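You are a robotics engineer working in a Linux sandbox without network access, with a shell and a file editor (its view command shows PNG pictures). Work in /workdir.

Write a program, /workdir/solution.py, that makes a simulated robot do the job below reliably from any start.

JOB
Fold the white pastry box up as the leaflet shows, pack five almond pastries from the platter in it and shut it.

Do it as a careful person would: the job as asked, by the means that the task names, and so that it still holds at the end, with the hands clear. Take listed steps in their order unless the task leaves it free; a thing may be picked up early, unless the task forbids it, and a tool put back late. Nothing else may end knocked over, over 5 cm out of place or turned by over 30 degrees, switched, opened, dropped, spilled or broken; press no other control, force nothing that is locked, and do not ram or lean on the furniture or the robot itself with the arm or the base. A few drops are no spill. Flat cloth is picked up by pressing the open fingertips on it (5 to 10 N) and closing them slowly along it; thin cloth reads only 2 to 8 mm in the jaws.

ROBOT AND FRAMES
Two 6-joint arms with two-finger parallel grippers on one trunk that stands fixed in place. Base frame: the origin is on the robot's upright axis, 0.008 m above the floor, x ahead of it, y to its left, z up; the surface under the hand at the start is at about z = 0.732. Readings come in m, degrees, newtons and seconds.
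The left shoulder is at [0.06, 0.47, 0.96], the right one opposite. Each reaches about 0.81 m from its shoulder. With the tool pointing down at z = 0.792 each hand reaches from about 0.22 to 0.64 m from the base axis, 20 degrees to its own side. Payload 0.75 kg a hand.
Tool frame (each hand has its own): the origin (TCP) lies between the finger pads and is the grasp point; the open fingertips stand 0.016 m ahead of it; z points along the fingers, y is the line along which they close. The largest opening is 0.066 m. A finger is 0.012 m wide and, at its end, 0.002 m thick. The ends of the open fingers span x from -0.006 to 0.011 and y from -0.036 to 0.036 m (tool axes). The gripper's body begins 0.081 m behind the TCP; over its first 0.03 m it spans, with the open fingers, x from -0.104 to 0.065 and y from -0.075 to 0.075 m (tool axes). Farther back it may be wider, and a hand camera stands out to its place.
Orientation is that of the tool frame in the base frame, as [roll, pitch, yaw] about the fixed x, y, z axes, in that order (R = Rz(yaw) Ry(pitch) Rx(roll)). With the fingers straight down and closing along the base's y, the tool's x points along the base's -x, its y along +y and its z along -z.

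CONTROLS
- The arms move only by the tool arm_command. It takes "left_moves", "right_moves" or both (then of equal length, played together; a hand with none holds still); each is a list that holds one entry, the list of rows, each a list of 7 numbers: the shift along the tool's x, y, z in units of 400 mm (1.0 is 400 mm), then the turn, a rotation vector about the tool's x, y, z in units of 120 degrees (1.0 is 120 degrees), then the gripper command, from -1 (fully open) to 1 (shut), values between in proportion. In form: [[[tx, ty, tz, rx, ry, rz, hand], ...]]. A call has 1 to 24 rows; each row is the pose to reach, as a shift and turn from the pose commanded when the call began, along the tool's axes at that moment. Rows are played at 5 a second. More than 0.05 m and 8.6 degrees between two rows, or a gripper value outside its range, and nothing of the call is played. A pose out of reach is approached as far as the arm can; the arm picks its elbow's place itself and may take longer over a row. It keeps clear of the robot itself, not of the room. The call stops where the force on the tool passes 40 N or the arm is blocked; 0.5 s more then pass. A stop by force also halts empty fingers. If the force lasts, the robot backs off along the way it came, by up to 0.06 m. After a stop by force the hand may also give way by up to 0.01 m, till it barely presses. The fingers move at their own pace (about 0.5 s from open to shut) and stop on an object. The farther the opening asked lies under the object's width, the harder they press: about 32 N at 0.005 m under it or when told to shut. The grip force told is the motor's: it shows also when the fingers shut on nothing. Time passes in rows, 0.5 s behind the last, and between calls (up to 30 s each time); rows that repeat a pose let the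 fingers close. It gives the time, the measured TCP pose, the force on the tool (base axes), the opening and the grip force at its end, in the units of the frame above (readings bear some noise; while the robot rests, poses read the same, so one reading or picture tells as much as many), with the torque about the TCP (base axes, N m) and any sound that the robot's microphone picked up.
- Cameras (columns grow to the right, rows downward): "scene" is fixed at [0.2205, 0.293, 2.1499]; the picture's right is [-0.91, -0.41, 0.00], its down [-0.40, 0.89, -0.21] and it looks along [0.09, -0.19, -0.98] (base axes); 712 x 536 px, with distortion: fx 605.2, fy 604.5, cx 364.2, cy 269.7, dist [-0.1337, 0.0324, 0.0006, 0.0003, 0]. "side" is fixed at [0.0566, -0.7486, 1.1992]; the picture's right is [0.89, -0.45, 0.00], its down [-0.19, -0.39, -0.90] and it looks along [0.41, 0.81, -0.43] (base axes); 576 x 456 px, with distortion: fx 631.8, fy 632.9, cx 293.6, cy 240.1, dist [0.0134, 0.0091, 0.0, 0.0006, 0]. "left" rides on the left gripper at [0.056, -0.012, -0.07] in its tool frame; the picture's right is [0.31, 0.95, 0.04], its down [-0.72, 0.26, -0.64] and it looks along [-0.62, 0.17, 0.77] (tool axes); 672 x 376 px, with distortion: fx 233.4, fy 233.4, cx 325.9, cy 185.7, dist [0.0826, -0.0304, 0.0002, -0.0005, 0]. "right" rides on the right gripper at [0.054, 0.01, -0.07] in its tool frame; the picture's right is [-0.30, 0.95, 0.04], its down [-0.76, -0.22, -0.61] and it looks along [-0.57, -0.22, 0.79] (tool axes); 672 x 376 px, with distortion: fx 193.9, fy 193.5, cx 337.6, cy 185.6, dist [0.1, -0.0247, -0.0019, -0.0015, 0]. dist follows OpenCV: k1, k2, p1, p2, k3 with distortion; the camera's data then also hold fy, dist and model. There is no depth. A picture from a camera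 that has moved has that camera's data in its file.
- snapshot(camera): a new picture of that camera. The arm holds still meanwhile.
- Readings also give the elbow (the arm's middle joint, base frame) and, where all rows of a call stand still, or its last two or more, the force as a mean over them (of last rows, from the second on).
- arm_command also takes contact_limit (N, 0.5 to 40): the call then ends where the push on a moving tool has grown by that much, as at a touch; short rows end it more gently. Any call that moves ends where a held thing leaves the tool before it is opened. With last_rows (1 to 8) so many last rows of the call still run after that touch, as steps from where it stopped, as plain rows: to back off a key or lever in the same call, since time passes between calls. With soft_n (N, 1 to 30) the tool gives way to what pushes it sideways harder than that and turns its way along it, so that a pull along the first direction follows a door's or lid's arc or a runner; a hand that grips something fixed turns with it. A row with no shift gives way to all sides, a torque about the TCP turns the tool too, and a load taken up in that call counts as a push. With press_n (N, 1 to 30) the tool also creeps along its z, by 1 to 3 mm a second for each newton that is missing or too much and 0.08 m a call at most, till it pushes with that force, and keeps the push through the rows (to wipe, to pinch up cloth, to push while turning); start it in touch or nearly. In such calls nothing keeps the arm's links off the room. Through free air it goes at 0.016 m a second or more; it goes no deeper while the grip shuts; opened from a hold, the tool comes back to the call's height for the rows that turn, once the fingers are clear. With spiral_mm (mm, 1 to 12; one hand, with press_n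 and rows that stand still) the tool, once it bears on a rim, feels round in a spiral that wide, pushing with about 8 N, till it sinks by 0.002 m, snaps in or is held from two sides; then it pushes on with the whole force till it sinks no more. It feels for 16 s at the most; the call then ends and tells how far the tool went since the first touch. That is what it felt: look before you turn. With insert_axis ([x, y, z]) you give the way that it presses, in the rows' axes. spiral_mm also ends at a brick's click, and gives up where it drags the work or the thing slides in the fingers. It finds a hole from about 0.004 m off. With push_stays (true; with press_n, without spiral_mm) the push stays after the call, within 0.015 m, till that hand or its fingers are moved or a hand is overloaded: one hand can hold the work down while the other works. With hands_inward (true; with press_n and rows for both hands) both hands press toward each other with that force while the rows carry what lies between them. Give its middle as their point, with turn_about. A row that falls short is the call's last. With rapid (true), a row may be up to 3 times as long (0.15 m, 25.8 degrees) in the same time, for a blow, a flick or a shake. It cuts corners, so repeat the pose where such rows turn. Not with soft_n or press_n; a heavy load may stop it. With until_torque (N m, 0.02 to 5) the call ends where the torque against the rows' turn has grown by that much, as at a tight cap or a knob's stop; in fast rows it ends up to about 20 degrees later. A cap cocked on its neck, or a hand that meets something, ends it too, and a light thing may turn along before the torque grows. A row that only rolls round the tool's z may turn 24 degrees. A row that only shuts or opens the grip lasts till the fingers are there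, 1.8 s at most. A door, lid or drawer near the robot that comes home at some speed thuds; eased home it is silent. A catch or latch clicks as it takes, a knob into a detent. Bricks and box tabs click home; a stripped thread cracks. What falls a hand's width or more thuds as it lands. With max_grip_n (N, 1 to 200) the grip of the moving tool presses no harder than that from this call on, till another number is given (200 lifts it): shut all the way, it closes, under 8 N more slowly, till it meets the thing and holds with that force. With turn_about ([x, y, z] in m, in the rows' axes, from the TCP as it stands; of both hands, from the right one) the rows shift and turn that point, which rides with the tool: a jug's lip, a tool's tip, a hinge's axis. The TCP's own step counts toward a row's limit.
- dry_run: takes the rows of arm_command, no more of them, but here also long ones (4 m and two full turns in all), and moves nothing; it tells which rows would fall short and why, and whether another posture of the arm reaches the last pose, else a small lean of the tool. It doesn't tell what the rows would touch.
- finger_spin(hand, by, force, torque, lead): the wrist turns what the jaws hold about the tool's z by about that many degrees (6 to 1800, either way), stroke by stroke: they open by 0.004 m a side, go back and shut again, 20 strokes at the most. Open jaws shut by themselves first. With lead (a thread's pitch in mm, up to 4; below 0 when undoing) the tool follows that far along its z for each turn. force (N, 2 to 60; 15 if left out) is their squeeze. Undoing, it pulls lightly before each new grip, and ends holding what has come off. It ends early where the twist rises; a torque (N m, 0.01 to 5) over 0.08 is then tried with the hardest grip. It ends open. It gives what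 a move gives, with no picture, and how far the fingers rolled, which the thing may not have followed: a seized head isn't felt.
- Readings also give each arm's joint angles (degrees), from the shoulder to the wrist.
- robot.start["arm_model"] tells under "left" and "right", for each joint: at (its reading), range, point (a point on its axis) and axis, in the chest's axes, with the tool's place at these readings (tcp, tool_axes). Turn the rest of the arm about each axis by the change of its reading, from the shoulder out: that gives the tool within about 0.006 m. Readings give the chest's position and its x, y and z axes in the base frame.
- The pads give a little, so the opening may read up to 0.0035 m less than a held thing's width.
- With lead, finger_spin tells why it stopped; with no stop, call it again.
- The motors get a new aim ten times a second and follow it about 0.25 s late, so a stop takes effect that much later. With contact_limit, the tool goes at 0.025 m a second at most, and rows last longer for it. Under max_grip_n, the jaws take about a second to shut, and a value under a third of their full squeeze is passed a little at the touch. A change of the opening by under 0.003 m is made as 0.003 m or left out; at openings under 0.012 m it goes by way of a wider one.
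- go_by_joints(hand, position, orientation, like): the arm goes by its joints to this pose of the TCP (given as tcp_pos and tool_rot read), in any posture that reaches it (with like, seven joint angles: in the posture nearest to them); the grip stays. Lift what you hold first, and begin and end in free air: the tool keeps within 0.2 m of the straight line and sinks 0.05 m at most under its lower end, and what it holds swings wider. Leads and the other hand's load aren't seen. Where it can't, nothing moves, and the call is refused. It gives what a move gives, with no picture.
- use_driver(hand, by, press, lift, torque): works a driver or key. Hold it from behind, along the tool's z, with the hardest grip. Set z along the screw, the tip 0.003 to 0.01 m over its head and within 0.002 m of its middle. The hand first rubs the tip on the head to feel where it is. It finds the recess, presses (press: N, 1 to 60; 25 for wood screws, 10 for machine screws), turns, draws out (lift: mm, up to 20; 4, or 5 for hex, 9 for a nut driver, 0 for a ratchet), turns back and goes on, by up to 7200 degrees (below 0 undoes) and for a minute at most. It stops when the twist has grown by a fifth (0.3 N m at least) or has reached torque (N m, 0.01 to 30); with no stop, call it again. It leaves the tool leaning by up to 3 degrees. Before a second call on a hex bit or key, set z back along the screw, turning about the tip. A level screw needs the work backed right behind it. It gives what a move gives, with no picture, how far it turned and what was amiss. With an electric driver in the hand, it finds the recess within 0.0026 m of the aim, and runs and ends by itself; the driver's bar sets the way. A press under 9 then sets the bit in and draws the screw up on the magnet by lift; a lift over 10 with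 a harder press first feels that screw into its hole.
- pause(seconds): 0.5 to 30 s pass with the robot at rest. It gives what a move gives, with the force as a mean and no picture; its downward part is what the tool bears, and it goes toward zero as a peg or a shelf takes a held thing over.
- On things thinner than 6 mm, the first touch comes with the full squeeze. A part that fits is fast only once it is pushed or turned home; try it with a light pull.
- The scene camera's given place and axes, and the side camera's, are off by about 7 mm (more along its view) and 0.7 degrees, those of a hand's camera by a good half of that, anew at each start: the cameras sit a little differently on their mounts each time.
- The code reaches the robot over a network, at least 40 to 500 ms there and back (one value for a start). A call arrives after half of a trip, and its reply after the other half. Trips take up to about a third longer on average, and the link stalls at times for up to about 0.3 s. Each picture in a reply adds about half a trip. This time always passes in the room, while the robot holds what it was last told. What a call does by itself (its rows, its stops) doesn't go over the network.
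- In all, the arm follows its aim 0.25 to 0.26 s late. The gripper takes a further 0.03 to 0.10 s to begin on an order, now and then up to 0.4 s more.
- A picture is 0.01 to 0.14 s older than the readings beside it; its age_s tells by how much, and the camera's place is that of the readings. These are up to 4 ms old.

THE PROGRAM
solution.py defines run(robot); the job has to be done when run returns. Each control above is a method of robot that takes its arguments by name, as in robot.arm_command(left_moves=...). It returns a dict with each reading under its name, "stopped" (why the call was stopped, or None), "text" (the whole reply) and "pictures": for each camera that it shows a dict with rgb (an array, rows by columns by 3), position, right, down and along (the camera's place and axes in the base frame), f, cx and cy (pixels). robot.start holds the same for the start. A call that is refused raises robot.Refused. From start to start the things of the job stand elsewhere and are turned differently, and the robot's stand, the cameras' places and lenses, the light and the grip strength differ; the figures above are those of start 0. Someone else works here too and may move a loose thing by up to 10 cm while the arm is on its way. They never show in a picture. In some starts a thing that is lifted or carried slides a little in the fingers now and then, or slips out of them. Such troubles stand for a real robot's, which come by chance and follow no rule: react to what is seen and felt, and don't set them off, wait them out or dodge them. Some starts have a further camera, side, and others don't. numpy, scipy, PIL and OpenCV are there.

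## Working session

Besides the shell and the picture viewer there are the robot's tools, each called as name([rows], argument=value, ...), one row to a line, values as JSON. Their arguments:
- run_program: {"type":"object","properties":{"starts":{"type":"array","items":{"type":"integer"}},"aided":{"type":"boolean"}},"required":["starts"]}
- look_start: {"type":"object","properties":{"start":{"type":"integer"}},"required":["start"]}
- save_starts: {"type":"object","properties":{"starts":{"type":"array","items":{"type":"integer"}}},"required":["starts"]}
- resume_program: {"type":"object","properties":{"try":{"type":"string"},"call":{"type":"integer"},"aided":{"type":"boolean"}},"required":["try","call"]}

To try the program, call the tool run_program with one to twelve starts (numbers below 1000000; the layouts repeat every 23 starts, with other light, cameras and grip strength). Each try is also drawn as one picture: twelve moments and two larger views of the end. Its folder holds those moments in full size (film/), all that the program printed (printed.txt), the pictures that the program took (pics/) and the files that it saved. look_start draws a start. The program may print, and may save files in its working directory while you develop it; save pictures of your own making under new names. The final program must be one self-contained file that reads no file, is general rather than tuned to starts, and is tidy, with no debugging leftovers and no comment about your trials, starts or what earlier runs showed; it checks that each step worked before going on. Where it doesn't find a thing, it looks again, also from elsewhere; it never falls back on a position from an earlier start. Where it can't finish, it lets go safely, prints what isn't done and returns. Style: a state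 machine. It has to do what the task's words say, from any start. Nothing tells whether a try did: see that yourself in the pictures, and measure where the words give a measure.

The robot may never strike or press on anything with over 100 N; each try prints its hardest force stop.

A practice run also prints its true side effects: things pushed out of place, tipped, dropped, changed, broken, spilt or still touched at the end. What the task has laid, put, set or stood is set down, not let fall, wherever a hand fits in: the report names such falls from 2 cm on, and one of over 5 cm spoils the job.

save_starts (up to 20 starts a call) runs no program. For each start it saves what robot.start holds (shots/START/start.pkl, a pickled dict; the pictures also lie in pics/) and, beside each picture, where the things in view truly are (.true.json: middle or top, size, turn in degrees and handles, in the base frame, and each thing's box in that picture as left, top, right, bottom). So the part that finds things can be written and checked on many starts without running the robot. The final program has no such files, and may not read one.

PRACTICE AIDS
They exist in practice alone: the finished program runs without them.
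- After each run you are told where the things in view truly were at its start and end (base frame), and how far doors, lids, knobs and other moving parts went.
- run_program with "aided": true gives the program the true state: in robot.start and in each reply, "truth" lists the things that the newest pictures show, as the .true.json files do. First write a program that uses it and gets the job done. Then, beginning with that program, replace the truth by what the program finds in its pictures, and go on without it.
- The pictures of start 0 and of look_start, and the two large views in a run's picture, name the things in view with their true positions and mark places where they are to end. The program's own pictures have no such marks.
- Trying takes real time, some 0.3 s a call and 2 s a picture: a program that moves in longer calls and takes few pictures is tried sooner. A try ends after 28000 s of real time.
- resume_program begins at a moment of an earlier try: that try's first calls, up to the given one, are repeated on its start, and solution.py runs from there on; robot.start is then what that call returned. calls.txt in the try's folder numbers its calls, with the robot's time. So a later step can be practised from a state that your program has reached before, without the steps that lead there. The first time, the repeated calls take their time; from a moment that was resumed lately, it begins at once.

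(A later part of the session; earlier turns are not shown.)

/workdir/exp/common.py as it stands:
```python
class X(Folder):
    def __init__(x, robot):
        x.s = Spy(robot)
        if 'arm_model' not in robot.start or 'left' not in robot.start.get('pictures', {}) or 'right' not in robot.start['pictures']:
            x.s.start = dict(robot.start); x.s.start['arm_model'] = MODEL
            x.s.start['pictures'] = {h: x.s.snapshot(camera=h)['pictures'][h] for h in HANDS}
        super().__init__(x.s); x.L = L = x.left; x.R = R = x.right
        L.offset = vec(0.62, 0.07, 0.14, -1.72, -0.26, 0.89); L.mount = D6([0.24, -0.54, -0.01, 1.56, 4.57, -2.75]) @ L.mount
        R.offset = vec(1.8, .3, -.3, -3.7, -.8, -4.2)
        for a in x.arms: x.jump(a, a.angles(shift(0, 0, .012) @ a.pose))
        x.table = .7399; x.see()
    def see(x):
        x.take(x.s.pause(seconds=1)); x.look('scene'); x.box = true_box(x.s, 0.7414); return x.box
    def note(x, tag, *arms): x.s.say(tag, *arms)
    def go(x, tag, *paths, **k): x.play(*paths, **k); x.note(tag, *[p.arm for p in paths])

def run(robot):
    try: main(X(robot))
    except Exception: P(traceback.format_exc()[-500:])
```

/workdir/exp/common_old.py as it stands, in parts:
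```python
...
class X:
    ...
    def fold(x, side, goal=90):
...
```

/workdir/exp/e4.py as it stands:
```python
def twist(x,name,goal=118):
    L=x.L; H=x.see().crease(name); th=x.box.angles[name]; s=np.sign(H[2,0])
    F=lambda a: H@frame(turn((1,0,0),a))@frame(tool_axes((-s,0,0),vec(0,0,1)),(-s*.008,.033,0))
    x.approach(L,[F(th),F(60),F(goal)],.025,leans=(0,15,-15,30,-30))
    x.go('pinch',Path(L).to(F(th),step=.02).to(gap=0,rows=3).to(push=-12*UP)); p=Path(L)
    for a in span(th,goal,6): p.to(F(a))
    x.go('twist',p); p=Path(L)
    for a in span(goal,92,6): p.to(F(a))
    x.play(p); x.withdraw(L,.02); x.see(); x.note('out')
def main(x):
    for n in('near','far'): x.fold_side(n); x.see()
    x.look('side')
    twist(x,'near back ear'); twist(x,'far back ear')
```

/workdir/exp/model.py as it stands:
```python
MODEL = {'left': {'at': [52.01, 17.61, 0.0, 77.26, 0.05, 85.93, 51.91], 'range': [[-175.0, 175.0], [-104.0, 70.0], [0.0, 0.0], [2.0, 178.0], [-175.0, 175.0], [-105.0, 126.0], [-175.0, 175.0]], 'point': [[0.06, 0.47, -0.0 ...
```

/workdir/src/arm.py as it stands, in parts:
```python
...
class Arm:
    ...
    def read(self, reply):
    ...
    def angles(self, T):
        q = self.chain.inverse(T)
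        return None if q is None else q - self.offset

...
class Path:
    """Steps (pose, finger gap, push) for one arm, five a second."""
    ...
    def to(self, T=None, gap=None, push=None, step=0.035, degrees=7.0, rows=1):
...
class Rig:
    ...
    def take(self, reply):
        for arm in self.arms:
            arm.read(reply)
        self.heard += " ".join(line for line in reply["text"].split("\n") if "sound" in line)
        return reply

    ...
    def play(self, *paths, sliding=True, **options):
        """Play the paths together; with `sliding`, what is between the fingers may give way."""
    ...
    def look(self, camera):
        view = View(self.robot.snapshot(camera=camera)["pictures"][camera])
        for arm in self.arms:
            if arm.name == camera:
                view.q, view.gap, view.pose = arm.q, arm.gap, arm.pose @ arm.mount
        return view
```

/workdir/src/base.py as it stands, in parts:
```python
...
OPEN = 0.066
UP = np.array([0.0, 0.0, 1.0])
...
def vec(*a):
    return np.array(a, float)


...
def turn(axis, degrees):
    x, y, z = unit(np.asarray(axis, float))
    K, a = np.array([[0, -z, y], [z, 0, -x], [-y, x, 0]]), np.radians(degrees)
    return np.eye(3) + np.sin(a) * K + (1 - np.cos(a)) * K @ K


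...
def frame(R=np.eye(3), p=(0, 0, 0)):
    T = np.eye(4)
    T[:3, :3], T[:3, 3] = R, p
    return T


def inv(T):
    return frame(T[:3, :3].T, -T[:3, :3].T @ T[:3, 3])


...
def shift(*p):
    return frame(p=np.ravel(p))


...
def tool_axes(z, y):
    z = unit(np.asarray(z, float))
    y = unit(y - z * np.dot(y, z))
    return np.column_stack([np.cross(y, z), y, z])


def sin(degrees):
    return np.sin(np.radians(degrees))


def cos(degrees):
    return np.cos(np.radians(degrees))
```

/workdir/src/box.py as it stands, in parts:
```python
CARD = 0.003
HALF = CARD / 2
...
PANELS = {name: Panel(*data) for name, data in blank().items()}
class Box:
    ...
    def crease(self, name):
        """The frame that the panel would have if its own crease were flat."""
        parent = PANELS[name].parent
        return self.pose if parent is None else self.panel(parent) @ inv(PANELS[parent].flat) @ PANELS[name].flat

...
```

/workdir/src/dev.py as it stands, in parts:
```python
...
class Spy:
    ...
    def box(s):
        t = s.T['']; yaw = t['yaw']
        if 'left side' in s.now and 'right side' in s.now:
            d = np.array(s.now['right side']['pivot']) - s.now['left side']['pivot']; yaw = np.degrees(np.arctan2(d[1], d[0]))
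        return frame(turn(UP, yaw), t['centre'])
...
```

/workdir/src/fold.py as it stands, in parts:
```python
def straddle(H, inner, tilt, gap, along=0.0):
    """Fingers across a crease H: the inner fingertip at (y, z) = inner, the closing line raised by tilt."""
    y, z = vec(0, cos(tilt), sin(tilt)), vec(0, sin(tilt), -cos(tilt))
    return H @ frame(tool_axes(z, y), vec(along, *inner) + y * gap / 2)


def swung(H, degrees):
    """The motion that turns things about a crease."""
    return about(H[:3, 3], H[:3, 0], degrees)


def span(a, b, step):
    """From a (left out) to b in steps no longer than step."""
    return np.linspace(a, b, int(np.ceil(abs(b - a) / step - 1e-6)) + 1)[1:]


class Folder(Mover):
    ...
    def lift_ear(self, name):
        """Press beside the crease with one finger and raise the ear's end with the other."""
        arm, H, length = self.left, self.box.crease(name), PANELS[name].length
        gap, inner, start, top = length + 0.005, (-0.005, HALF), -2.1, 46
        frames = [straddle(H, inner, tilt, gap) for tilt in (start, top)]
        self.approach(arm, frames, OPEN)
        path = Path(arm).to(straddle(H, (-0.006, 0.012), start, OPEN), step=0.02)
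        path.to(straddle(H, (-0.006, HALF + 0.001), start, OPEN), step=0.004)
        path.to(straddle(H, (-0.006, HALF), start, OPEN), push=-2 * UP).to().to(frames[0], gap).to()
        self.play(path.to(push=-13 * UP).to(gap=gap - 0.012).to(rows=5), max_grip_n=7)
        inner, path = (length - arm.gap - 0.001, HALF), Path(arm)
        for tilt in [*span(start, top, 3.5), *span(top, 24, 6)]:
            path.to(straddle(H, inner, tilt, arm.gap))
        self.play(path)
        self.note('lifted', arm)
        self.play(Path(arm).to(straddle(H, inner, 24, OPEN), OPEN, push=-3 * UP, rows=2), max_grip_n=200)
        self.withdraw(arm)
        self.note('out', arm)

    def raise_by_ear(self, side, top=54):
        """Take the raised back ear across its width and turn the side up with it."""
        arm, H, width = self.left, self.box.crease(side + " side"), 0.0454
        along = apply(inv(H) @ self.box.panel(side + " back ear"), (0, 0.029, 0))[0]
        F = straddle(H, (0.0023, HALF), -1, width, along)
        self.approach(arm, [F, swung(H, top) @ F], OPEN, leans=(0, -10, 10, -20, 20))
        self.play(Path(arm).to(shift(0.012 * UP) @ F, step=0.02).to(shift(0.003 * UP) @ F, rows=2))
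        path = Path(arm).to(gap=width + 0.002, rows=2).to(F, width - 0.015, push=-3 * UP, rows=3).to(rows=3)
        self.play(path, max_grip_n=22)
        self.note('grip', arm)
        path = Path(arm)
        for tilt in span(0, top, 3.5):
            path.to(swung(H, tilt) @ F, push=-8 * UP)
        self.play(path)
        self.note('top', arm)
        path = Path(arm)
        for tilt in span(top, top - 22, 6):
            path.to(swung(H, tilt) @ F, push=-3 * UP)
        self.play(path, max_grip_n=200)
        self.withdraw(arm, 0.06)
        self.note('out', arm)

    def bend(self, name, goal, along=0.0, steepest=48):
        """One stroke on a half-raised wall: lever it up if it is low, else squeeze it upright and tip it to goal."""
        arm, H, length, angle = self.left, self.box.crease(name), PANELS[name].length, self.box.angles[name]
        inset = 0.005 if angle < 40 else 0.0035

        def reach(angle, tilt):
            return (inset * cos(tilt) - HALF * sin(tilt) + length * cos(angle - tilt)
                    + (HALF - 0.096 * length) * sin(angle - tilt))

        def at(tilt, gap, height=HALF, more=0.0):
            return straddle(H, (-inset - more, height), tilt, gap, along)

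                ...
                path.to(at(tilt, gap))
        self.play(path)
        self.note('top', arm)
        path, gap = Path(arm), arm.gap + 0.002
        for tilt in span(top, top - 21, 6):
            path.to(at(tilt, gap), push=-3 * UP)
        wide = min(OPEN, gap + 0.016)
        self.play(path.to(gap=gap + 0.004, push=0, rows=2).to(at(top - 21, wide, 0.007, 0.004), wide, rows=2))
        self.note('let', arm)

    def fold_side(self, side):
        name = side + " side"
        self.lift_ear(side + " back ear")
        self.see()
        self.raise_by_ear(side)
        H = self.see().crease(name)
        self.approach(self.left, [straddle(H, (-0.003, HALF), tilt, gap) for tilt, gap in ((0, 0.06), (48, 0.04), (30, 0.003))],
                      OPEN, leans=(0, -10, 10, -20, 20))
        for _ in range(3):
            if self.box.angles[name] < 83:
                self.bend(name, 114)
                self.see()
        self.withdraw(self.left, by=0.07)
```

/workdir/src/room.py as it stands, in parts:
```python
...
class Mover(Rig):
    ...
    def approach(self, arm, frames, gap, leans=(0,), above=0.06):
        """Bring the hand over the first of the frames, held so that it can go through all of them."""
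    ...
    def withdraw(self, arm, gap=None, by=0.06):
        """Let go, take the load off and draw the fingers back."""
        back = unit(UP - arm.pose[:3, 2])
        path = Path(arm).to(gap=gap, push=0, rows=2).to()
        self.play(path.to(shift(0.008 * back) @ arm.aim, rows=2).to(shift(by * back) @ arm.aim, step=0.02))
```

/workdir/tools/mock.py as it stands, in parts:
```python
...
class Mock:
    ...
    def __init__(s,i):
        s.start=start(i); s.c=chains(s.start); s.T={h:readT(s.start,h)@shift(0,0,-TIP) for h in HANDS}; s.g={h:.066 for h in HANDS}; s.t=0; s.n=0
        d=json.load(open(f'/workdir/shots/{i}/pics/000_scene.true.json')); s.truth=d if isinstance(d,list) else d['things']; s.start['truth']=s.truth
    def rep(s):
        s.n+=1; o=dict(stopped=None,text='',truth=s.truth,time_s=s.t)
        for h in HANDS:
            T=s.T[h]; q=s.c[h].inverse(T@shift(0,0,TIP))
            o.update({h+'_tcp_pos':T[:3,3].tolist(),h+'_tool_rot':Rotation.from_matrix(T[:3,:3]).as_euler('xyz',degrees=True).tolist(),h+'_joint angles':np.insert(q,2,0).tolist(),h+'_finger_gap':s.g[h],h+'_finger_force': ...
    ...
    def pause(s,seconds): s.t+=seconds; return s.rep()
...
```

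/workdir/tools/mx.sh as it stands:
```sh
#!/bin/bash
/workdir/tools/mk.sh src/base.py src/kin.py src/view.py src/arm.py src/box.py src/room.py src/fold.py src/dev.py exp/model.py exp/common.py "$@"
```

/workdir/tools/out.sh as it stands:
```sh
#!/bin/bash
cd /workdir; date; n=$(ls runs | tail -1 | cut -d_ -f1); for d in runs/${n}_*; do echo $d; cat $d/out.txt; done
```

```bash
cd /workdir && tools/out.sh
```

```text
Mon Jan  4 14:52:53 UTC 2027
runs/023_start2
  8 lifted l-138,114,12 e-2,1,-2 F5,-7,3 g49/0 B411,199,741 0/0 
 10 out l-137,106,73 e-1,1,-1 F0,1,-8 g66/0 B412,197,741 0/0 lbe=3
 16 grip l-138,119,2 e-1,3,0 F2,1,9 g30/0  lbe=-0
 17 top l-126,118,19 e-1,1,-2 F-8,3,4 g30/0  lbe=3
 19 out l-123,118,72 e0,1,-1 F-1,-2,-7 g60/0 B419,197,741 0/0 
 24 top l-127,1,18 e-2,2,-3 F-9,5,4 g41/0 B422,198,741 0/0 
 25 let l-141,3,20 e0,2,-1 F8,-7,-7 g59/0 B431,198,741 1/0 
 28 top l-127,2,19 e-2,1,-2 F-10,6,7 g41/0 B434,198,741 1/0 
 29 let l-140,4,19 e-2,3,-2 F5,-4,-6 g58/0 B441,199,741 2/0 
 32 top l-128,1,18 e-2,2,-3 F-11,6,7 g41/0 B444,199,741 2/0 
 33 let l-142,4,19 e-1,2,-2 F9,-6,-7 g59/0 B453,199,741 3/0 
('near','far'): x.fold_side(n); x.see()
                            ~~~~~~~~~~~^^^
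  File "solution.py", line 670, in fold_side
    self.lift_ear(side + " back ear")
    ~~~~~~~~~~~~~^^^^^^^^^^^^^^^^^^^^
  File "solution.py", line 594, in lift_ear
    self.approach(arm, frames, OPEN)
    ~~~~~~~~~~~~~^^^^^^^^^^^^^^^^^^^
  File "solution.py", line 557, in approach
    raise Trouble(f"the {arm.name} hand has no room for it ({ease:.1f})")
<run_path>.Trouble: the left hand has no room for it (-9.0)
```

```bash
cd /workdir && python3 - <<'E'
s=open('src/fold.py').read()
a=s.index('        inner, path = (length - arm.gap'); b=s.index('    def raise_by_ear')
s=s[:a]+'''        inset, path = arm.gap + 0.001 - length, Path(arm)
        for tilt in span(start, top, 3.5):
            inner = (-inset - 0.004 * tilt / top, HALF)
            path.to(straddle(H, inner, tilt, arm.gap), push=-14 * UP - 4 * H[:3, 1])
        self.play(path)
        self.note('lifted', arm)
        path = Path(arm)
        for tilt in span(top, 24, 6):
            path.to(straddle(H, inner, tilt, arm.gap), push=-8 * UP)
        self.play(path.to(straddle(H, inner, 24, OPEN), OPEN, push=0, rows=2))
        self.withdraw(arm)

'''+s[b:]
s=s.replace('''        self.lift_ear(side + " back ear")
        self.see()
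        self.raise_by_ear(side)
        H = self.see().crease(name)
''','''        for _ in range(4):
            if self.see().angles[side + " back ear"] > 9:
                break
            self.lift_ear(side + " back ear")
        self.raise_by_ear(side)
        H = self.see().crease(name)
        assert self.box.angles[name] > 10 or 'Mock' in str(self.robot.r)
''')
s=s.replace("        self.note('grip', arm)\n","").replace("        self.note('out', arm)\n","").replace("        self.note('let', arm)\n","")
open('src/fold.py','w').write(s)
s=open('exp/common.py').read(); open('exp/common.py','w').write(s.replace("0.7414); return","0.7414); x.note('see'); return"))
E
tools/mx.sh exp/e4.py; python3 tools/mock.py 2>&1 | tail -1
```

```text
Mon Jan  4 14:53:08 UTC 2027
mock ok 102 calls 245 s
```

run_program(starts=[2], aided=true)

```text
start 2: the program ran to its end; ended at 95 s after 43 calls; force stops 0; side effects: none; picture: runs/024_start2/film.png
truly, at the start (base frame, m): white pastry box middle [0.411, 0.2, 0.741], turned 0.0 degrees; almond pastry middle [0.442, -0.242, 0.756], turned -24.0 degrees; white pastry box inside top [0.411, 0.201, 0.743], turned 0.0 degrees; almond pastry middle [0.414, -0.311, 0.756], turned 137.0 degrees; almond pastry middle [0.486, -0.195, 0.756], turned -28.0 degrees; almond pastry middle [0.548, -0.107, 0.756], turned -23.0 degrees; almond pastry middle [0.532, -0.158, 0.756], turned 157.0 degrees; white pastry box left front ear middle [0.274, 0.083, 0.741], turned to -0.0 degrees (shut 90.0, open 0.0); white pastry box front wall middle [0.41, 0.083, 0.741], turned to -0.0 degrees (shut 90.0, open 0.0); white pastry box wall top middle [0.41, 0.055, 0.741], turned to -0.0 degrees (shut 90.0, open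 0.0); white pastry box left side middle [0.275, 0.201, 0.741], turned to 0.0 degrees (shut 90.0, open 0.0); white pastry box inner wall middle [0.41, 0.028, 0.741], turned to -0.0 degrees (shut 90.0, open 0.0); platter middle [0.49, -0.202, 0.745], turned 145.0 degrees; white pastry box left back ear middle [0.276, 0.316, 0.741], turned to 0.0 degrees (shut 90.0, open 0.0); white pastry box back wall middle [0.412, 0.316, 0.741], turned to -0.0 degrees (shut 90.0, open 0.0); white pastry box right front ear middle [0.546, 0.081, 0.741], turned to -0.0 degrees (shut 90.0, open 0.0)
truly, at the end (base frame, m): white pastry box middle [0.456, 0.191, 0.741], turned 3.0 degrees; almond pastry middle [0.442, -0.242, 0.756], turned -24.0 degrees; white pastry box inside top [0.456, 0.192, 0.743], turned 3.0 degrees; almond pastry middle [0.414, -0.311, 0.756], turned 137.0 degrees; almond pastry middle [0.486, -0.195, 0.756], turned -28.0 degrees; almond pastry middle [0.548, -0.107, 0.756], turned -23.0 degrees; almond pastry middle [0.532, -0.158, 0.756], turned 157.0 degrees; white pastry box left side middle [0.326, 0.184, 0.757], turned to 40.1 degrees (shut 90.0, open 0.0); white pastry box left back ear middle [0.323, 0.3, 0.76], turned to 8.1 degrees (shut 90.0, open 0.0); white pastry box left front ear middle [0.332, 0.067, 0.757], turned to 0.0 degrees (shut 90.0, open 0.0); white pastry box back wall middle [0.45, 0.307, 0.741], turned to -0.0 degrees (shut 90.0, open 0.0); white pastry box front wall middle [0.462, 0.075, 0.741], turned to 0.0 degrees (shut 90.0, open 0.0); white pastry box wall top middle [0.463, 0.047, 0.741], turned to 0.0 degrees (shut 90.0, open 0.0); white pastry box inner wall middle [0.464, 0.019, 0.741], turned to 0.0 degrees (shut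 90.0, open 0.0); white pastry box left lid wing middle [0.319, 0.415, 0.741], turned to 0.0 degrees (shut 90.0, open 0.0); white pastry box right side middle [0.592, 0.197, 0.742], turned to 0.5 degrees (shut 90.0, open 0.0)
truly, parts that move: white pastry box left front ear turns from 90 (shut) to 0 (open) degrees: -0 at the start, -0 to -0 on the way, 0 at the end; white pastry box front wall turns from 90 (shut) to 0 (open) degrees: -0 at the start, -0 to -0 on the way, 0 at the end; white pastry box wall top turns from 90 (shut) to 0 (open) degrees: -0 at the start, -0 to -0 on the way, 0 at the end; white pastry box left side turns from 90 (shut) to 0 (open) degrees: 0 at the start, 0 to 79.7 on the way, 40.1 at the end; white pastry box inner wall turns from 90 (shut) to 0 (open) degrees: -0 at the start, -0 to -0 on the way, 0 at the end; white pastry box left back ear turns from 90 (shut) to 0 (open) degrees: 0 at the start, -0.2 to 10.1 on the way, 8.1 at the end; white pastry box back wall turns from 90 (shut) to 0 (open) degrees: -0 at the start, -0 to -0 on the way, -0 at the end; white pastry box right front ear turns from 90 (shut) to 0 (open) degrees: -0 at the start, -0 to -0 on the way, -0 at the end
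```

```bash
cd /workdir && tools/out.sh
```

```text
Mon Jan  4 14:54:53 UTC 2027
runs/024_start2
  4 see B411,200,741 0/0 
  6 see  
 10 lifted l-139,106,20 e-1,-2,-3 F-4,9,7 g48/0 B413,193,741 0/0 lbe=10
 14 see B414,191,741 0/0 
 19 top l-127,118,20 e-1,1,-1 F-9,3,7 g42/23 B415,190,741 0/0 lbe=1 ls=52
 23 see B421,189,741 0/0 lbe=8 ls=24
   ! 26 stopped in row 14 (left hand): the held thing left the tool; the commanded pose is now the measured one
 27 top l-127,1,22 e1,-1,3 F-10,6,7 g38/4 B429,189,741 1/0 ls=67
 30 see B431,188,741 1/0 ls=32
 31 top l-125,0,23 e3,-1,5 F-10,7,9 g35/4 B440,190,741 2/0 ls=73
 34 see B444,189,741 2/0 ls=36
 35 top l-124,1,21 e3,-1,4 F-9,7,6 g33/5 B453,190,741 3/0 ls=80
 38 see B456,191,741 3/0 ls=40
 41 see  
 43 see  
('near','far'): x.fold_side(n); x.see()
                            ~~~~~~~~~~~^^^
  File "solution.py", line 673, in fold_side
    self.lift_ear(side + " back ear")
    ~~~~~~~~~~~~~^^^^^^^^^^^^^^^^^^^^
  File "solution.py", line 594, in lift_ear
    self.approach(arm, frames, OPEN)
    ~~~~~~~~~~~~~^^^^^^^^^^^^^^^^^^^
  File "solution.py", line 557, in approach
    raise Trouble(f"the {arm.name} hand has no room for it ({ease:.1f})")
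<run_path>.Trouble: the left hand has no room for it (-9.0)
```

```bash
cd /workdir && cat > exp/e5.py <<'E'
def stroke(x,name,top,hold):
    L=x.L; H=x.box.crease(name); th=x.box.angles[name]; at=lambda t,g,h=HALF,m=0: straddle(H,(-.0035-m,h),t,g)
    g=max(.004,.0035+.0496*cos(th)-.003); w=min(OPEN,g+.018)
    p=Path(L).to(at(0,w,.008,.003),w,step=.02).to(at(0,g,.004,.002),g,rows=3).to().to(at(0,g,m=.002),push=-12*UP,rows=2).to(gap=max(0,g-.01)).to()
    for g in span(g,.0039,.0025): p.to(at(0,g),max(0,g-.012))
    p.to(gap=0,push=-8*UP,rows=2); x.go('shut',p); p=Path(L).to()
    for t in span(0,top,3): p.to(at(t,g))
    x.go('top',p)
    if hold: x.take(x.s.pause(seconds=hold)); x.note('held',L)
    p=Path(L)
    for t in span(top,0,6): p.to(at(t,g),push=-3*UP)
    x.play(p.to(at(0,.05,.008,.003),.05,push=0,rows=6)); x.see()
def main(x):
    n='near side'; H=x.box.crease(n)
    x.approach(x.L,[straddle(H,(-.003,HALF),t,g) for t,g in((0,.06),(45,.003))],OPEN,leans=(0,10,-10))
    for top,hold in((0,0),(0,15),(22,0),(45,0),(45,15)): stroke(x,n,top,hold)
    x.s.pause(seconds=20); x.see()
E
tools/mx.sh exp/e5.py; python3 tools/mock.py 2>&1 | tail -1; tail -2 /tmp/mock/out.txt
```

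```text
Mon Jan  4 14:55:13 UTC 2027
mock ok 34 calls 132 s
 38 see  
 41 see  
```

resume_program(try="024_start2", call=39, aided=true)

```text
start 2: the program ran to its end; ended at 228 s after 42 calls; force stops 0; side effects: the hand isn't clear of pillow box; picture: runs/025_start2/film.png
truly, at the start (base frame, m): white pastry box middle [0.411, 0.2, 0.741], turned 0.0 degrees; almond pastry middle [0.442, -0.242, 0.756], turned -24.0 degrees; white pastry box inside top [0.411, 0.201, 0.743], turned 0.0 degrees; almond pastry middle [0.414, -0.311, 0.756], turned 137.0 degrees; almond pastry middle [0.486, -0.195, 0.756], turned -28.0 degrees; almond pastry middle [0.548, -0.107, 0.756], turned -23.0 degrees; almond pastry middle [0.532, -0.158, 0.756], turned 157.0 degrees; white pastry box left front ear middle [0.274, 0.083, 0.741], turned to -0.0 degrees (shut 90.0, open 0.0); white pastry box front wall middle [0.41, 0.083, 0.741], turned to -0.0 degrees (shut 90.0, open 0.0); white pastry box wall top middle [0.41, 0.055, 0.741], turned to -0.0 degrees (shut 90.0, open 0.0); white pastry box left side middle [0.275, 0.201, 0.741], turned to 0.0 degrees (shut 90.0, open 0.0); white pastry box inner wall middle [0.41, 0.028, 0.741], turned to -0.0 degrees (shut 90.0, open 0.0); platter middle [0.49, -0.202, 0.745], turned 145.0 degrees; white pastry box left back ear middle [0.276, 0.316, 0.741], turned to 0.0 degrees (shut 90.0, open 0.0); white pastry box back wall middle [0.412, 0.316, 0.741], turned to -0.0 degrees (shut 90.0, open 0.0); white pastry box right front ear middle [0.546, 0.081, 0.741], turned to -0.0 degrees (shut 90.0, open 0.0)
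truly, at the end (base frame, m): white pastry box middle [0.483, 0.197, 0.741], turned 5.0 degrees; almond pastry middle [0.442, -0.242, 0.756], turned -24.0 degrees; white pastry box inside top [0.483, 0.199, 0.743], turned 5.0 degrees; almond pastry middle [0.414, -0.311, 0.756], turned 137.0 degrees; almond pastry middle [0.486, -0.195, 0.756], turned -28.0 degrees; almond pastry middle [0.548, -0.107, 0.756], turned -23.0 degrees; almond pastry middle [0.532, -0.158, 0.756], turned 157.0 degrees; white pastry box left side middle [0.366, 0.187, 0.765], turned to 77.0 degrees (shut 90.0, open 0.0); white pastry box left back ear middle [0.36, 0.303, 0.766], turned to 6.9 degrees (shut 90.0, open 0.0); white pastry box left front ear middle [0.376, 0.07, 0.765], turned to -0.2 degrees (shut 90.0, open 0.0); white pastry box back wall middle [0.473, 0.313, 0.741], turned to -0.0 degrees (shut 90.0, open 0.0); white pastry box front wall middle [0.492, 0.081, 0.742], turned to 0.4 degrees (shut 90.0, open 0.0); white pastry box wall top middle [0.495, 0.053, 0.742], turned to -0.0 degrees (shut 90.0, open 0.0); white pastry box inner wall middle [0.497, 0.026, 0.742], turned to 0.0 degrees (shut 90.0, open 0.0); white pastry box left lid wing middle [0.338, 0.416, 0.741], turned to 0.0 degrees (shut 90.0, open 0.0); white pastry box lid middle [0.464, 0.424, 0.741], turned to 0.0 degrees (shut 90.0, open 0.0)
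truly, parts that move: white pastry box left front ear turns from 90 (shut) to 0 (open) degrees: -0 at the start, -0.2 to -0 on the way, -0.2 at the end; white pastry box front wall turns from 90 (shut) to 0 (open) degrees: -0 at the start, -0 to 0.6 on the way, 0.4 at the end; white pastry box wall top turns from 90 (shut) to 0 (open) degrees: -0 at the start, -0 to -0 on the way, -0 at the end; white pastry box left side turns from 90 (shut) to 0 (open) degrees: 0 at the start, 0 to 129.6 on the way, 77 at the end; white pastry box inner wall turns from 90 (shut) to 0 (open) degrees: -0 at the start, -0 to -0 on the way, 0 at the end; white pastry box left back ear turns from 90 (shut) to 0 (open) degrees: 0 at the start, -0.2 to 10.1 on the way, 6.9 at the end; white pastry box back wall turns from 90 (shut) to 0 (open) degrees: -0 at the start, -1.8 to 0.1 on the way, -0 at the end; white pastry box right front ear turns from 90 (shut) to 0 (open) degrees: -0 at the start, -0 to -0 on the way, -0 at the end
```

```bash
cd /workdir && tools/out.sh
```

```text
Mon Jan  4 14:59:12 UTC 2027
runs/025_start2
  6 see B456,191,741 3/0 lbe=8 ls=40
   ! 9 stopped in row 11 (left hand): the held thing left the tool; the commanded pose is now the measured one
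   ! 10 stopped in row 2 (left hand): the held thing left the tool; the commanded pose is now the measured one
 11 shut l-113,1,3 e-2,1,2 F-7,6,2 g2/20 B457,192,742 3/0 ls=87
 12 top l-113,1,3 e-2,1,2 F-8,6,3 g2/20  
 15 see B464,193,741 3/0 ls=48
   ! 16 stopped in row 10 (left hand): the held thing left the tool; the commanded pose is now the measured one
 17 shut l-112,0,4 e-4,0,2 F-6,4,4 g2/23 B462,193,741 3/0 ls=88
 18 top l-112,0,4 e-4,0,2 F-6,3,5 g2/23  
 19 held l-113,0,4 e-4,0,2 F-6,4,4 g2/23 B463,193,741 3/0 
 22 see B469,194,741 3/0 ls=51
 23 shut l-112,0,2 e-4,1,1 F-8,5,2 g2/23 B467,195,742 4/0 ls=88
 24 top l-113,0,4 e-1,-1,3 F-11,5,6 g3/23 B471,194,743 4/1 ls=104
 27 see B475,195,741 4/0 ls=56
   ! 28 stopped in row 9 (left hand): the held thing left the tool; the commanded pose is now the measured one
 29 shut l-113,-2,2 e-2,2,1 F-6,3,3 g2/17 B476,198,742 4/0 ls=88
 30 top l-110,-1,5 e4,-2,5 F-13,7,7 g3/19 B480,195,744 4/1 lbe=3 ls=125
 33 see B481,197,741 4/0 lbe=7 ls=66
 34 shut l-113,-1,4 e-2,1,2 F-8,6,4 g2/23 B481,198,741 4/0 ls=89
 35 top l-110,-1,4 e2,-1,2 F-14,8,5 g2/23 B483,197,743 5/1 bw=-2 lbe=3 ls=130
 36 held l-110,-1,4 e2,-1,2 F-13,7,5 g2/23 B483,197,743 5/0 
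 39 see B483,197,741 5/0 bw=-0 lbe=7 ls=77
 42 see  
```

```bash
cd /workdir
python3 - <<'E'
s=open('/workdir/src/fold.py').read()
s=s.replace('''    def fold_side(self''','''    def astride(self, name, angle, height, along=0.0):
        """Fingers astride a wall bent to angle, their tips `height` from its crease."""
        H = self.box.crease(name)
        return straddle(H, (height * cos(angle), height * sin(angle)), angle - 90, 0, along)

    def flatten(self, name, goal, along=0.0, hold=3.0):
        """Take a standing wall by its edge, lead it inward and press it down to goal with the outer finger."""
        arm, H, angle = self.left, self.box.crease(name), self.box.angles[name]
        height, over, wide = PANELS[name].length - 0.010, 128, 0.024

        def pressing(angle, tilt, gap):
            outer = vec(cos(angle), sin(angle)) * height + vec(sin(angle), -cos(angle)) * HALF
            return straddle(H, outer, tilt, -gap, along)

        start = self.astride(name, angle, height, along)
        self.approach(arm, [start, self.astride(name, over, height, along), pressing(goal, 0, wide)], wide,
                      leans=(0, -10, 10), above=0.04)
        path = Path(arm).to(start, step=0.015).to(gap=0, rows=3).to().to(push=-10 * UP)
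        for a in span(angle, over, 4):
            path.to(self.astride(name, a, height, along))
        self.play(path); self.note('over', arm); path = Path(arm)
        for t in span(0, 1, 0.1):
            path.to(pressing(over + 6 * t, (over - 90) * (1 - t), wide * t), wide * t)
        self.play(path); self.note('upright', arm)
        for a in span(over + 6, goal, 8):
            self.play(Path(arm).to(pressing(a, 0, wide), push=-15 * UP, rows=3)); self.note(f'{a:.0f}', arm)
        self.take(self.robot.pause(seconds=hold))
        path = Path(arm)
        for a in span(goal, 85, 6):
            path.to(pressing(a, 0, wide), push=-np.interp(a, (110, goal), (0, 12)) * UP)
        self.play(path)
        self.withdraw(arm, by=0.04)

    def drag(self, goal, name="near side"):
        """Slide the box to another pose by one of its walls."""
        arm = self.left
        start = self.astride(name, self.box.angles[name], 0.02)
        end = goal @ inv(self.box.pose) @ start
        self.approach(arm, [start, end], 0.03, leans=(0, -15, 15, -30, 30))
        self.play(Path(arm).to(start, step=0.02).to(gap=0, rows=3).to().to(end, step=0.012, degrees=2).to())
        self.withdraw(arm, 0.025)

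    def fold_side(self''')
open('/workdir/src/fold.py','w').write(s)
E
cat > exp/e5.py <<'E'
def main(x):
    x.drag(frame(p=(.38,.17,.7414))); x.see()
    x.flatten('near side',155); x.see()
    x.flatten('near side',175); x.see()
E
tools/mx.sh exp/e5.py; python3 tools/mock.py 2>&1 | tail -1; tail -2 /tmp/mock/out.txt; tail -2 runs/025_start2/calls.txt | cut -c1-100
```

```text
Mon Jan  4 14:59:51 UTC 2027
mock ok 3 calls 5 s
<run_path>.Trouble: the left hand has no room for it (-2.0)

80 227.0 s pause
81 227.4 s snapshot
```

resume_program(try="025_start2", call=81, aided=true)

```text
start 2: the program ran to its end; ended at 311 s after 39 calls; force stops 0; side effects: none; picture: runs/026_start2/film.png
truly, at the start (base frame, m): white pastry box middle [0.411, 0.2, 0.741], turned 0.0 degrees; almond pastry middle [0.442, -0.242, 0.756], turned -24.0 degrees; white pastry box inside top [0.411, 0.201, 0.743], turned 0.0 degrees; almond pastry middle [0.414, -0.311, 0.756], turned 137.0 degrees; almond pastry middle [0.486, -0.195, 0.756], turned -28.0 degrees; almond pastry middle [0.548, -0.107, 0.756], turned -23.0 degrees; almond pastry middle [0.532, -0.158, 0.756], turned 157.0 degrees; white pastry box left front ear middle [0.274, 0.083, 0.741], turned to -0.0 degrees (shut 90.0, open 0.0); white pastry box front wall middle [0.41, 0.083, 0.741], turned to -0.0 degrees (shut 90.0, open 0.0); white pastry box wall top middle [0.41, 0.055, 0.741], turned to -0.0 degrees (shut 90.0, open 0.0); white pastry box left side middle [0.275, 0.201, 0.741], turned to 0.0 degrees (shut 90.0, open 0.0); white pastry box inner wall middle [0.41, 0.028, 0.741], turned to -0.0 degrees (shut 90.0, open 0.0); platter middle [0.49, -0.202, 0.745], turned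 145.0 degrees; white pastry box left back ear middle [0.276, 0.316, 0.741], turned to 0.0 degrees (shut 90.0, open 0.0); white pastry box back wall middle [0.412, 0.316, 0.741], turned to -0.0 degrees (shut 90.0, open 0.0); white pastry box right front ear middle [0.546, 0.081, 0.741], turned to -0.0 degrees (shut 90.0, open 0.0)
truly, at the end (base frame, m): white pastry box middle [0.45, 0.182, 0.741], turned 4.0 degrees; almond pastry middle [0.442, -0.242, 0.756], turned -24.0 degrees; white pastry box inside top [0.449, 0.184, 0.743], turned 4.0 degrees; almond pastry middle [0.414, -0.311, 0.756], turned 137.0 degrees; almond pastry middle [0.486, -0.195, 0.756], turned -28.0 degrees; almond pastry middle [0.548, -0.107, 0.756], turned -23.0 degrees; almond pastry middle [0.532, -0.158, 0.756], turned 157.0 degrees; white pastry box left side middle [0.329, 0.173, 0.764], turned to 68.7 degrees (shut 90.0, open 0.0); white pastry box left front ear middle [0.338, 0.056, 0.764], turned to -0.3 degrees (shut 90.0, open 0.0); white pastry box left back ear middle [0.324, 0.289, 0.765], turned to 6.8 degrees (shut 90.0, open 0.0); white pastry box front wall middle [0.458, 0.066, 0.741], turned to 0.0 degrees (shut 90.0, open 0.0); white pastry box back wall middle [0.441, 0.298, 0.741], turned to -0.0 degrees (shut 90.0, open 0.0); white pastry box wall top middle [0.46, 0.038, 0.741], turned to -0.0 degrees (shut 90.0, open 0.0); white pastry box inner wall middle [0.462, 0.011, 0.741], turned to 0.0 degrees (shut 90.0, open 0.0); white pastry box left lid wing middle [0.307, 0.403, 0.741], turned to 0.0 degrees (shut 90.0, open 0.0); white pastry box lid middle [0.433, 0.409, 0.741], turned to 0.0 degrees (shut 90.0, open 0.0)
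truly, parts that move: white pastry box left front ear turns from 90 (shut) to 0 (open) degrees: -0 at the start, -0.3 to -0 on the way, -0.3 at the end; white pastry box front wall turns from 90 (shut) to 0 (open) degrees: -0 at the start, -0 to 0.6 on the way, 0 at the end; white pastry box wall top turns from 90 (shut) to 0 (open) degrees: -0 at the start, -0 to -0 on the way, -0 at the end; white pastry box left side turns from 90 (shut) to 0 (open) degrees: 0 at the start, 0 to 129.6 on the way, 68.7 at the end; white pastry box inner wall turns from 90 (shut) to 0 (open) degrees: -0 at the start, -0 to -0 on the way, 0 at the end; white pastry box left back ear turns from 90 (shut) to 0 (open) degrees: 0 at the start, 0 to 8.1 on the way, 6.8 at the end; white pastry box back wall turns from 90 (shut) to 0 (open) degrees: -0 at the start, -1.8 to 0.1 on the way, -0 at the end; white pastry box right front ear turns from 90 (shut) to 0 (open) degrees: -0 at the start, -0 to -0 on the way, -0 at the end
```

```bash
cd /workdir && tools/out.sh
```

```text
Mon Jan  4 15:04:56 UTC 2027
runs/026_start2
  6 see B483,197,741 5/0 lbe=7 ls=77
 12 see B385,171,741 0/0 
 15 over l-89,1,30 e-2,2,-2 F-9,7,10 g2/24 B384,172,741 0/0 lbe=1 ls=128
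 16 upright l-108,5,17 e-6,7,-13 F8,-8,-6 g24/0 B414,177,741 2/0 lbe=7 ls=80
 17 141 l-108,6,16 e-6,7,-10 F-3,3,3 g24/0 B417,177,741 3/0 
 18 148 l-109,8,13 e-8,9,-10 F-6,5,4 g24/0 B419,177,741 3/0 
 19 155 l-109,7,8 e-8,9,-10 F-4,5,5 g24/0 B421,178,741 3/0 
 24 see B417,177,741 2/0 ls=68
 27 over l-88,0,31 e-2,1,-1 F-10,7,10 g2/23 B416,177,741 2/0 lbe=1 ls=129
 28 upright l-110,5,16 e-6,8,-14 F8,-8,-5 g25/0 B447,184,741 4/0 lbe=7 ls=77
 29 141 l-110,5,16 e-7,8,-11 F-7,7,3 g25/0 B450,184,741 5/0 
 30 148 l-110,6,12 e-8,8,-11 F-6,6,4 g25/0 B452,185,741 5/0 
 31 154 l-110,6,8 e-9,9,-11 F-8,6,5 g25/1 B453,185,741 5/0 
 32 161 l-110,6,3 e-8,8,-11 F-6,6,4 g25/1 B455,185,741 5/0 
 33 168 l-109,6,2 e-8,8,-8 F-9,7,10 g24/0 B456,185,741 5/0 
 34 175 l-108,6,2 e-7,7,-3 F-11,9,18 g24/0 B457,184,741 5/0 
 39 see B450,182,741 4/0 ls=69
```

```bash
cd /workdir && python3 - <<'E'
s=open('/workdir/src/fold.py').read()
a=s.index('    def bend(self'); b=s.index('    def astride(self')
s=s[:a]+s[b:]
a=s.index('    def flatten(self'); b=s.index('    def drag(self')
s=s[:a]+'''    def turn_up(self, name, goal, along=0.0, hold=3.0, first=-20, steepest=54, depth=0.013):
        """Close the fingers round the edge of a panel that stands off the table, and bend it over to goal."""
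        arm, H, angle, length = self.left, self.box.crease(name), self.box.angles[name], PANELS[name].length

        def width(angle, tilt):
            return max(CARD, (depth * cos(angle - tilt) + CARD) / sin(angle - tilt) - 0.096 * depth)

        def holding(angle, tilt):
            edge = length * vec(cos(angle), sin(angle)) + HALF * vec(sin(angle), -cos(angle))
            slope = max(tilt, angle - 90)
            return straddle(H, edge + depth * vec(sin(slope), -cos(slope)), tilt, -width(angle, tilt), along)

        first, last = max(first, angle - 90), min(steepest, goal - 90)
        start, wide = holding(angle, first), width(angle, first) + 0.018
        self.approach(arm, [start, holding(last + 90, last), holding(goal, last)], wide, leans=(0, -10, 10), above=0.04)
        outward = 0.006 * cos(angle - first)
        path = Path(arm).to(start @ shift(0, outward, 0), step=0.012).to().to(start, width(angle, first), rows=3)
        for a in span(angle, first + 90, 6):
            path.to(holding(a, first), max(0, width(a, first) - 0.008), push=-2 * UP)
        path.to(gap=0, rows=2)
        self.play(path); self.note('shut', arm); path = Path(arm)
        for a in span(first + 90, goal, 4.5):
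            path.to(holding(a, min(last, a - 90)), push=-5 * UP)
        self.play(path); self.note('top', arm)
        self.take(self.robot.pause(seconds=hold))
        path = Path(arm)
        for a in span(goal, 0.58 * goal, 6.5):
            path.to(holding(a, min(last, a - 90)), push=0)
        self.play(path)
        self.withdraw(arm, 0.024, by=0.04)

'''+s[b:]
a=s.index('        H = self.see().crease(name)')
s=s[:a]+'''        assert self.see().angles[name] > 10 or 'Mock' in str(self.robot.r)
        self.turn_up(name, 146)


'''
open('/workdir/src/fold.py','w').write(s)
s=open('/workdir/tools/mock.py').read()
s=s.replace("s.start['truth']=s.truth\n","s.start['truth']=s.truth\n        for t in s.truth:\n            for k,a in json.loads(os.environ.get('A','{}')).items():\n                if t['name'].endswith(k): t['now']=a\n")
open('/workdir/tools/mock.py','w').write(s)
E
cat > exp/e5.py <<'E'
def twist(x,name,goal=118):
    L=x.L; H=x.see().crease(name); th=x.box.angles[name]; s=np.sign(H[2,0])
    F=lambda a: H@frame(turn((1,0,0),a))@frame(tool_axes((-s,0,0),vec(0,0,1)),(s*.004,.036,0))
    x.approach(L,[F(th),F(60),F(goal)],.025,leans=(0,15,-15,30,-30))
    x.go('pinch',Path(L).to(F(th),step=.02).to(gap=0,rows=3).to(push=-12*UP)); p=Path(L)
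    for a in span(th,goal,6): p.to(F(a))
    x.go('twist',p); p=Path(L)
    for a in span(goal,.57*goal,6): p.to(F(a))
    x.play(p); x.withdraw(L,.02); x.see()
def main(x):
    x.drag(frame(p=(.37,.17,.7414))); x.see()
    x.turn_up('near side',158); x.see()
    x.fold_side('far'); x.see()
    twist(x,'near back ear',135); twist(x,'far back ear',135)
E
tools/mx.sh exp/e5.py; A='{"side":70}' python3 tools/mock.py 2>&1 | tail -1; tail -2 /tmp/mock/out.txt; tail -1 runs/026_start2/calls.txt | cut -c1-100
```

```text
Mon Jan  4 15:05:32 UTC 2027
mock ok 3 calls 5 s
<run_path>.Trouble: the left hand has no room for it (-0.3)

120 310.3 s snapshot
```

resume_program(try="025_start2", call=81, aided=true)

```text
start 2: the program ran to its end; ended at 391 s after 71 calls; force stops 0; side effects: none; picture: runs/027_start2/film.png
truly, at the start (base frame, m): white pastry box middle [0.411, 0.2, 0.741], turned 0.0 degrees; almond pastry middle [0.442, -0.242, 0.756], turned -24.0 degrees; white pastry box inside top [0.411, 0.201, 0.743], turned 0.0 degrees; almond pastry middle [0.414, -0.311, 0.756], turned 137.0 degrees; almond pastry middle [0.486, -0.195, 0.756], turned -28.0 degrees; almond pastry middle [0.548, -0.107, 0.756], turned -23.0 degrees; almond pastry middle [0.532, -0.158, 0.756], turned 157.0 degrees; white pastry box left front ear middle [0.274, 0.083, 0.741], turned to -0.0 degrees (shut 90.0, open 0.0); white pastry box front wall middle [0.41, 0.083, 0.741], turned to -0.0 degrees (shut 90.0, open 0.0); white pastry box wall top middle [0.41, 0.055, 0.741], turned to -0.0 degrees (shut 90.0, open 0.0); white pastry box left side middle [0.275, 0.201, 0.741], turned to 0.0 degrees (shut 90.0, open 0.0); white pastry box inner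 wall middle [0.41, 0.028, 0.741], turned to -0.0 degrees (shut 90.0, open 0.0); platter middle [0.49, -0.202, 0.745], turned 145.0 degrees; white pastry box left back ear middle [0.276, 0.316, 0.741], turned to 0.0 degrees (shut 90.0, open 0.0); white pastry box back wall middle [0.412, 0.316, 0.741], turned to -0.0 degrees (shut 90.0, open 0.0); white pastry box right front ear middle [0.546, 0.081, 0.741], turned to -0.0 degrees (shut 90.0, open 0.0)
truly, at the end (base frame, m): white pastry box middle [0.336, 0.16, 0.741], turned -1.0 degrees; almond pastry middle [0.442, -0.242, 0.756], turned -24.0 degrees; white pastry box inside top [0.336, 0.161, 0.743], turned -1.0 degrees; almond pastry middle [0.414, -0.311, 0.756], turned 137.0 degrees; almond pastry middle [0.486, -0.195, 0.756], turned -28.0 degrees; almond pastry middle [0.548, -0.107, 0.756], turned -23.0 degrees; almond pastry middle [0.532, -0.158, 0.756], turned 157.0 degrees; white pastry box right back ear middle [0.453, 0.256, 0.776], turned to 67.2 degrees (shut 90.0, open 0.0); white pastry box right side middle [0.467, 0.157, 0.756], turned to 37.3 degrees (shut 90.0, open 0.0); white pastry box right lid wing middle [0.466, 0.388, 0.742], turned to 0.8 degrees (shut 90.0, open 0.0); white pastry box back wall middle [0.338, 0.276, 0.741], turned to 0.0 degrees (shut 90.0, open 0.0); white pastry box lid middle [0.34, 0.387, 0.741], turned to -0.0 degrees (shut 90.0, open 0.0); white pastry box left back ear middle [0.249, 0.26, 0.768], turned to 66.7 degrees (shut 90.0, open 0.0); white pastry box right front ear middle [0.465, 0.04, 0.756], turned to 0.5 degrees (shut 90.0, open 0.0); white pastry box front wall middle [0.334, 0.043, 0.741], turned to 0.0 degrees (shut 90.0, open 0.0); white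 pastry box left side middle [0.222, 0.161, 0.766], turned to 85.1 degrees (shut 90.0, open 0.0)
truly, parts that move: white pastry box left front ear turns from 90 (shut) to 0 (open) degrees: -0 at the start, -20.4 to -0 on the way, -7.1 at the end; white pastry box front wall turns from 90 (shut) to 0 (open) degrees: -0 at the start, -0 to 0.4 on the way, 0 at the end; white pastry box wall top turns from 90 (shut) to 0 (open) degrees: -0 at the start, -0 to -0 on the way, -0 at the end; white pastry box left side turns from 90 (shut) to 0 (open) degrees: 0 at the start, 0 to 145.1 on the way, 85.1 at the end; white pastry box inner wall turns from 90 (shut) to 0 (open) degrees: -0 at the start, -0 to -0 on the way, 0 at the end; white pastry box left back ear turns from 90 (shut) to 0 (open) degrees: 0 at the start, -21.1 to 129.9 on the way, 66.7 at the end; white pastry box back wall turns from 90 (shut) to 0 (open) degrees: -0 at the start, -0.7 to 0.2 on the way, 0 at the end; white pastry box right front ear turns from 90 (shut) to 0 (open) degrees: -0 at the start, -0 to 0.5 on the way, 0.5 at the end
```

```bash
cd /workdir && tools/out.sh
```

```text
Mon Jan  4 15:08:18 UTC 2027
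runs/027_start2
  6 see B483,197,741 5/0 lbe=7 ls=77
 13 see B384,176,741 1/0 ls=75
 16 shut l-121,2,35 e1,1,-1 F-2,4,3 g2/23 B385,177,741 2/0 
 17 top l-84,1,23 e-3,-1,8 F-16,10,21 g2/23 B387,174,741 1/0 lbe=-8 lfe=-9 ls=142
 22 see B385,176,741 2/0 lbe=-3 lfe=-7 ls=85
 24 see  
 28 lifted l135,108,22 e0,3,-2 F-11,13,14 g53/3 B384,172,741 1/0 rbe=48
 32 see B385,169,741 1/0 rbe=22
 37 top l129,116,17 e-3,3,-3 F4,-1,8 g42/22 B381,168,742 2/0 rbe=12 rs=52
 41 see B375,169,741 1/0 rbe=17 rs=24
 44 shut l140,0,28 e-2,1,-6 F22,-10,-5 g6/18 B357,172,742 0/0 rs=45
 45 top l119,-2,43 e13,2,22 F4,4,24 g9/23 B350,174,741 0/0 rs=82
   ! 47 stopped in row 3 (left hand): the held thing left the tool; the commanded pose is now the measured one
 51 see  rs=46
 53 see  
 56 pinch l-117,125,28 e-2,1,0 F0,-1,10 g2/23 B350,174,742 0/0 
 57 twist l-84,65,31 e-2,3,-1 F-3,5,9 g2/23 B339,169,741 -4/0 lbe=130 ls=88
 61 see  lbe=67 ls=85
 63 see  
 66 pinch l129,124,28 e1,1,-1 F4,-1,12 g2/23 B336,168,741 -4/0 rbe=15 rs=43
 67 twist l118,65,41 e0,0,2 F-10,7,14 g2/23 B344,150,741 4/0 rbe=131 rs=40
 71 see B336,160,741 -1/0 rbe=67 rs=37
```

```bash
cd /workdir
python3 - <<'E'
s=open('/workdir/src/fold.py').read()
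a=s.index('    def turn_up(self'); b=s.index('    def drag(self')
s=s[:a]+'''    def turn_up(self, name, goal, first, room=0.0, along=0.0, hold=3.0, steepest=50):
        """One stroke: close the fingers round a panel's edge, the tool tilted by `first`, and bend it toward goal.

        `room` is how far the crease floats over the table; it is brought down as the fingers close.
        """
        arm, H, angle, length = self.left, self.box.crease(name), self.box.angles[name], PANELS[name].length
        first = max(first, angle - 90)
        depth = min((length - 0.004) * sin(angle - first), (length * sin(angle) + room - 0.002) / cos(first))
        shut = 90 if depth > 0.029 else 58

        def width(slant):
            return max(CARD, (depth * cos(slant) + CARD) / sin(slant) - 0.096 * depth)

        def holding(tilt, slant):
            a = tilt + slant
            edge = length * vec(cos(a), sin(a)) + HALF * vec(sin(a), -cos(a))
            return straddle(H, edge + depth * vec(sin(tilt), -cos(tilt)), tilt, -width(slant), along)

        slant, last = angle - first, min(steepest, goal - shut + 3)
        start, wide = holding(first, slant), min(OPEN, width(slant) + 0.018)
        self.approach(arm, [start, holding(first, shut), holding(last, shut)], wide, leans=(0, -10, 10), above=0.05)
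        path = Path(arm).to(start @ shift(0, 0.002, -0.004), step=0.015).to().to(start, width(slant), rows=3)
        path.to(push=-7 * UP)
        for s in span(slant, shut, 3.5):
            path.to(holding(first, s), max(0, width(s) - 0.010))
        self.play(path.to(gap=0, rows=2)); self.note('shut', arm)
        slant = min(np.arange(slant, 91), key=lambda s: abs(width(s) - arm.gap - 0.001) - s * 1e-7)
        path = Path(arm).to(holding(first, slant), step=0.004)
        for tilt in span(first, last, 3.5):
            path.to(holding(tilt, slant))
        self.play(path); self.note(f'top {slant:.0f}', arm)
        self.take(self.robot.pause(seconds=hold))
        path = Path(arm)
        for tilt in span(last, max(-10, 0.58 * (last + slant) - slant), 6):
            path.to(holding(tilt, slant), push=-2 * UP)
        self.play(path)
        self.withdraw(arm, min(OPEN, arm.gap + 0.022), by=0.05)

    def twist_ear(self, name, goal=132):
        """Pinch an ear of a standing side and swing it in, leaning on it so that the box stays put."""
        arm, H, angle = self.left, self.box.crease(name), self.box.angles[name]
        up = np.sign(H[2, 0])
        F = H @ frame(tool_axes((-up, 0, 0), UP), (0.004 * up, 0.034, 0))
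        self.approach(arm, [swung(H, a) @ F for a in (angle, 65, goal)], 0.025, leans=(0, 15, -15, 30, -30), above=0.04)
        path = Path(arm).to(swung(H, angle) @ F, step=0.015).to(gap=0, rows=3).to().to(push=-12 * UP)
        for a in span(angle, goal, 7):
            path.to(swung(H, a) @ F)
        path.to(rows=6)
        for a in span(goal, 0.55 * goal, 7):
            path.to(swung(H, a) @ F)
        self.play(path)
        self.withdraw(arm, 0.022, by=0.04)

'''+s[b:]
s=s.replace('''        self.turn_up(name, 146)
''','''        for _ in range(4):
            angle = self.box.angles[name]
            if angle < 75:
                self.turn_up(name, 137, 0 if angle < 45 else -12, hold=3 if angle < 45 else 12)
                self.see()
''')
open('/workdir/src/fold.py','w').write(s)
E
cat > exp/e5.py <<'E'
def main(x):
    for n in('near','far'):
        x.fold_side(n)
        x.drag(frame(p=(.35,.165,.7414))); x.see()
    for n in('near back','far back','near front','far front'): x.twist_ear(n+' ear'); x.see()
    x.look('side')
E
tools/mx.sh exp/e5.py; A='{"side":70}' python3 tools/mock.py 2>&1 | tail -1; tail -12 /tmp/mock/out.txt
```

```text
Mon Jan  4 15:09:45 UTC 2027
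mock ok 4 calls 7 s
    x.fold_side(n)
    ~~~~~~~~~~~^^^
  File "/workdir/solution.py", line 703, in fold_side
    self.lift_ear(side + " back ear")
    ~~~~~~~~~~~~~^^^^^^^^^^^^^^^^^^^^
  File "/workdir/solution.py", line 594, in lift_ear
    self.approach(arm, frames, OPEN)
    ~~~~~~~~~~~~~^^^^^^^^^^^^^^^^^^^
  File "/workdir/solution.py", line 557, in approach
    raise Trouble(f"the {arm.name} hand has no room for it ({ease:.1f})")
<run_path>.Trouble: the left hand has no room for it (-0.4)
```

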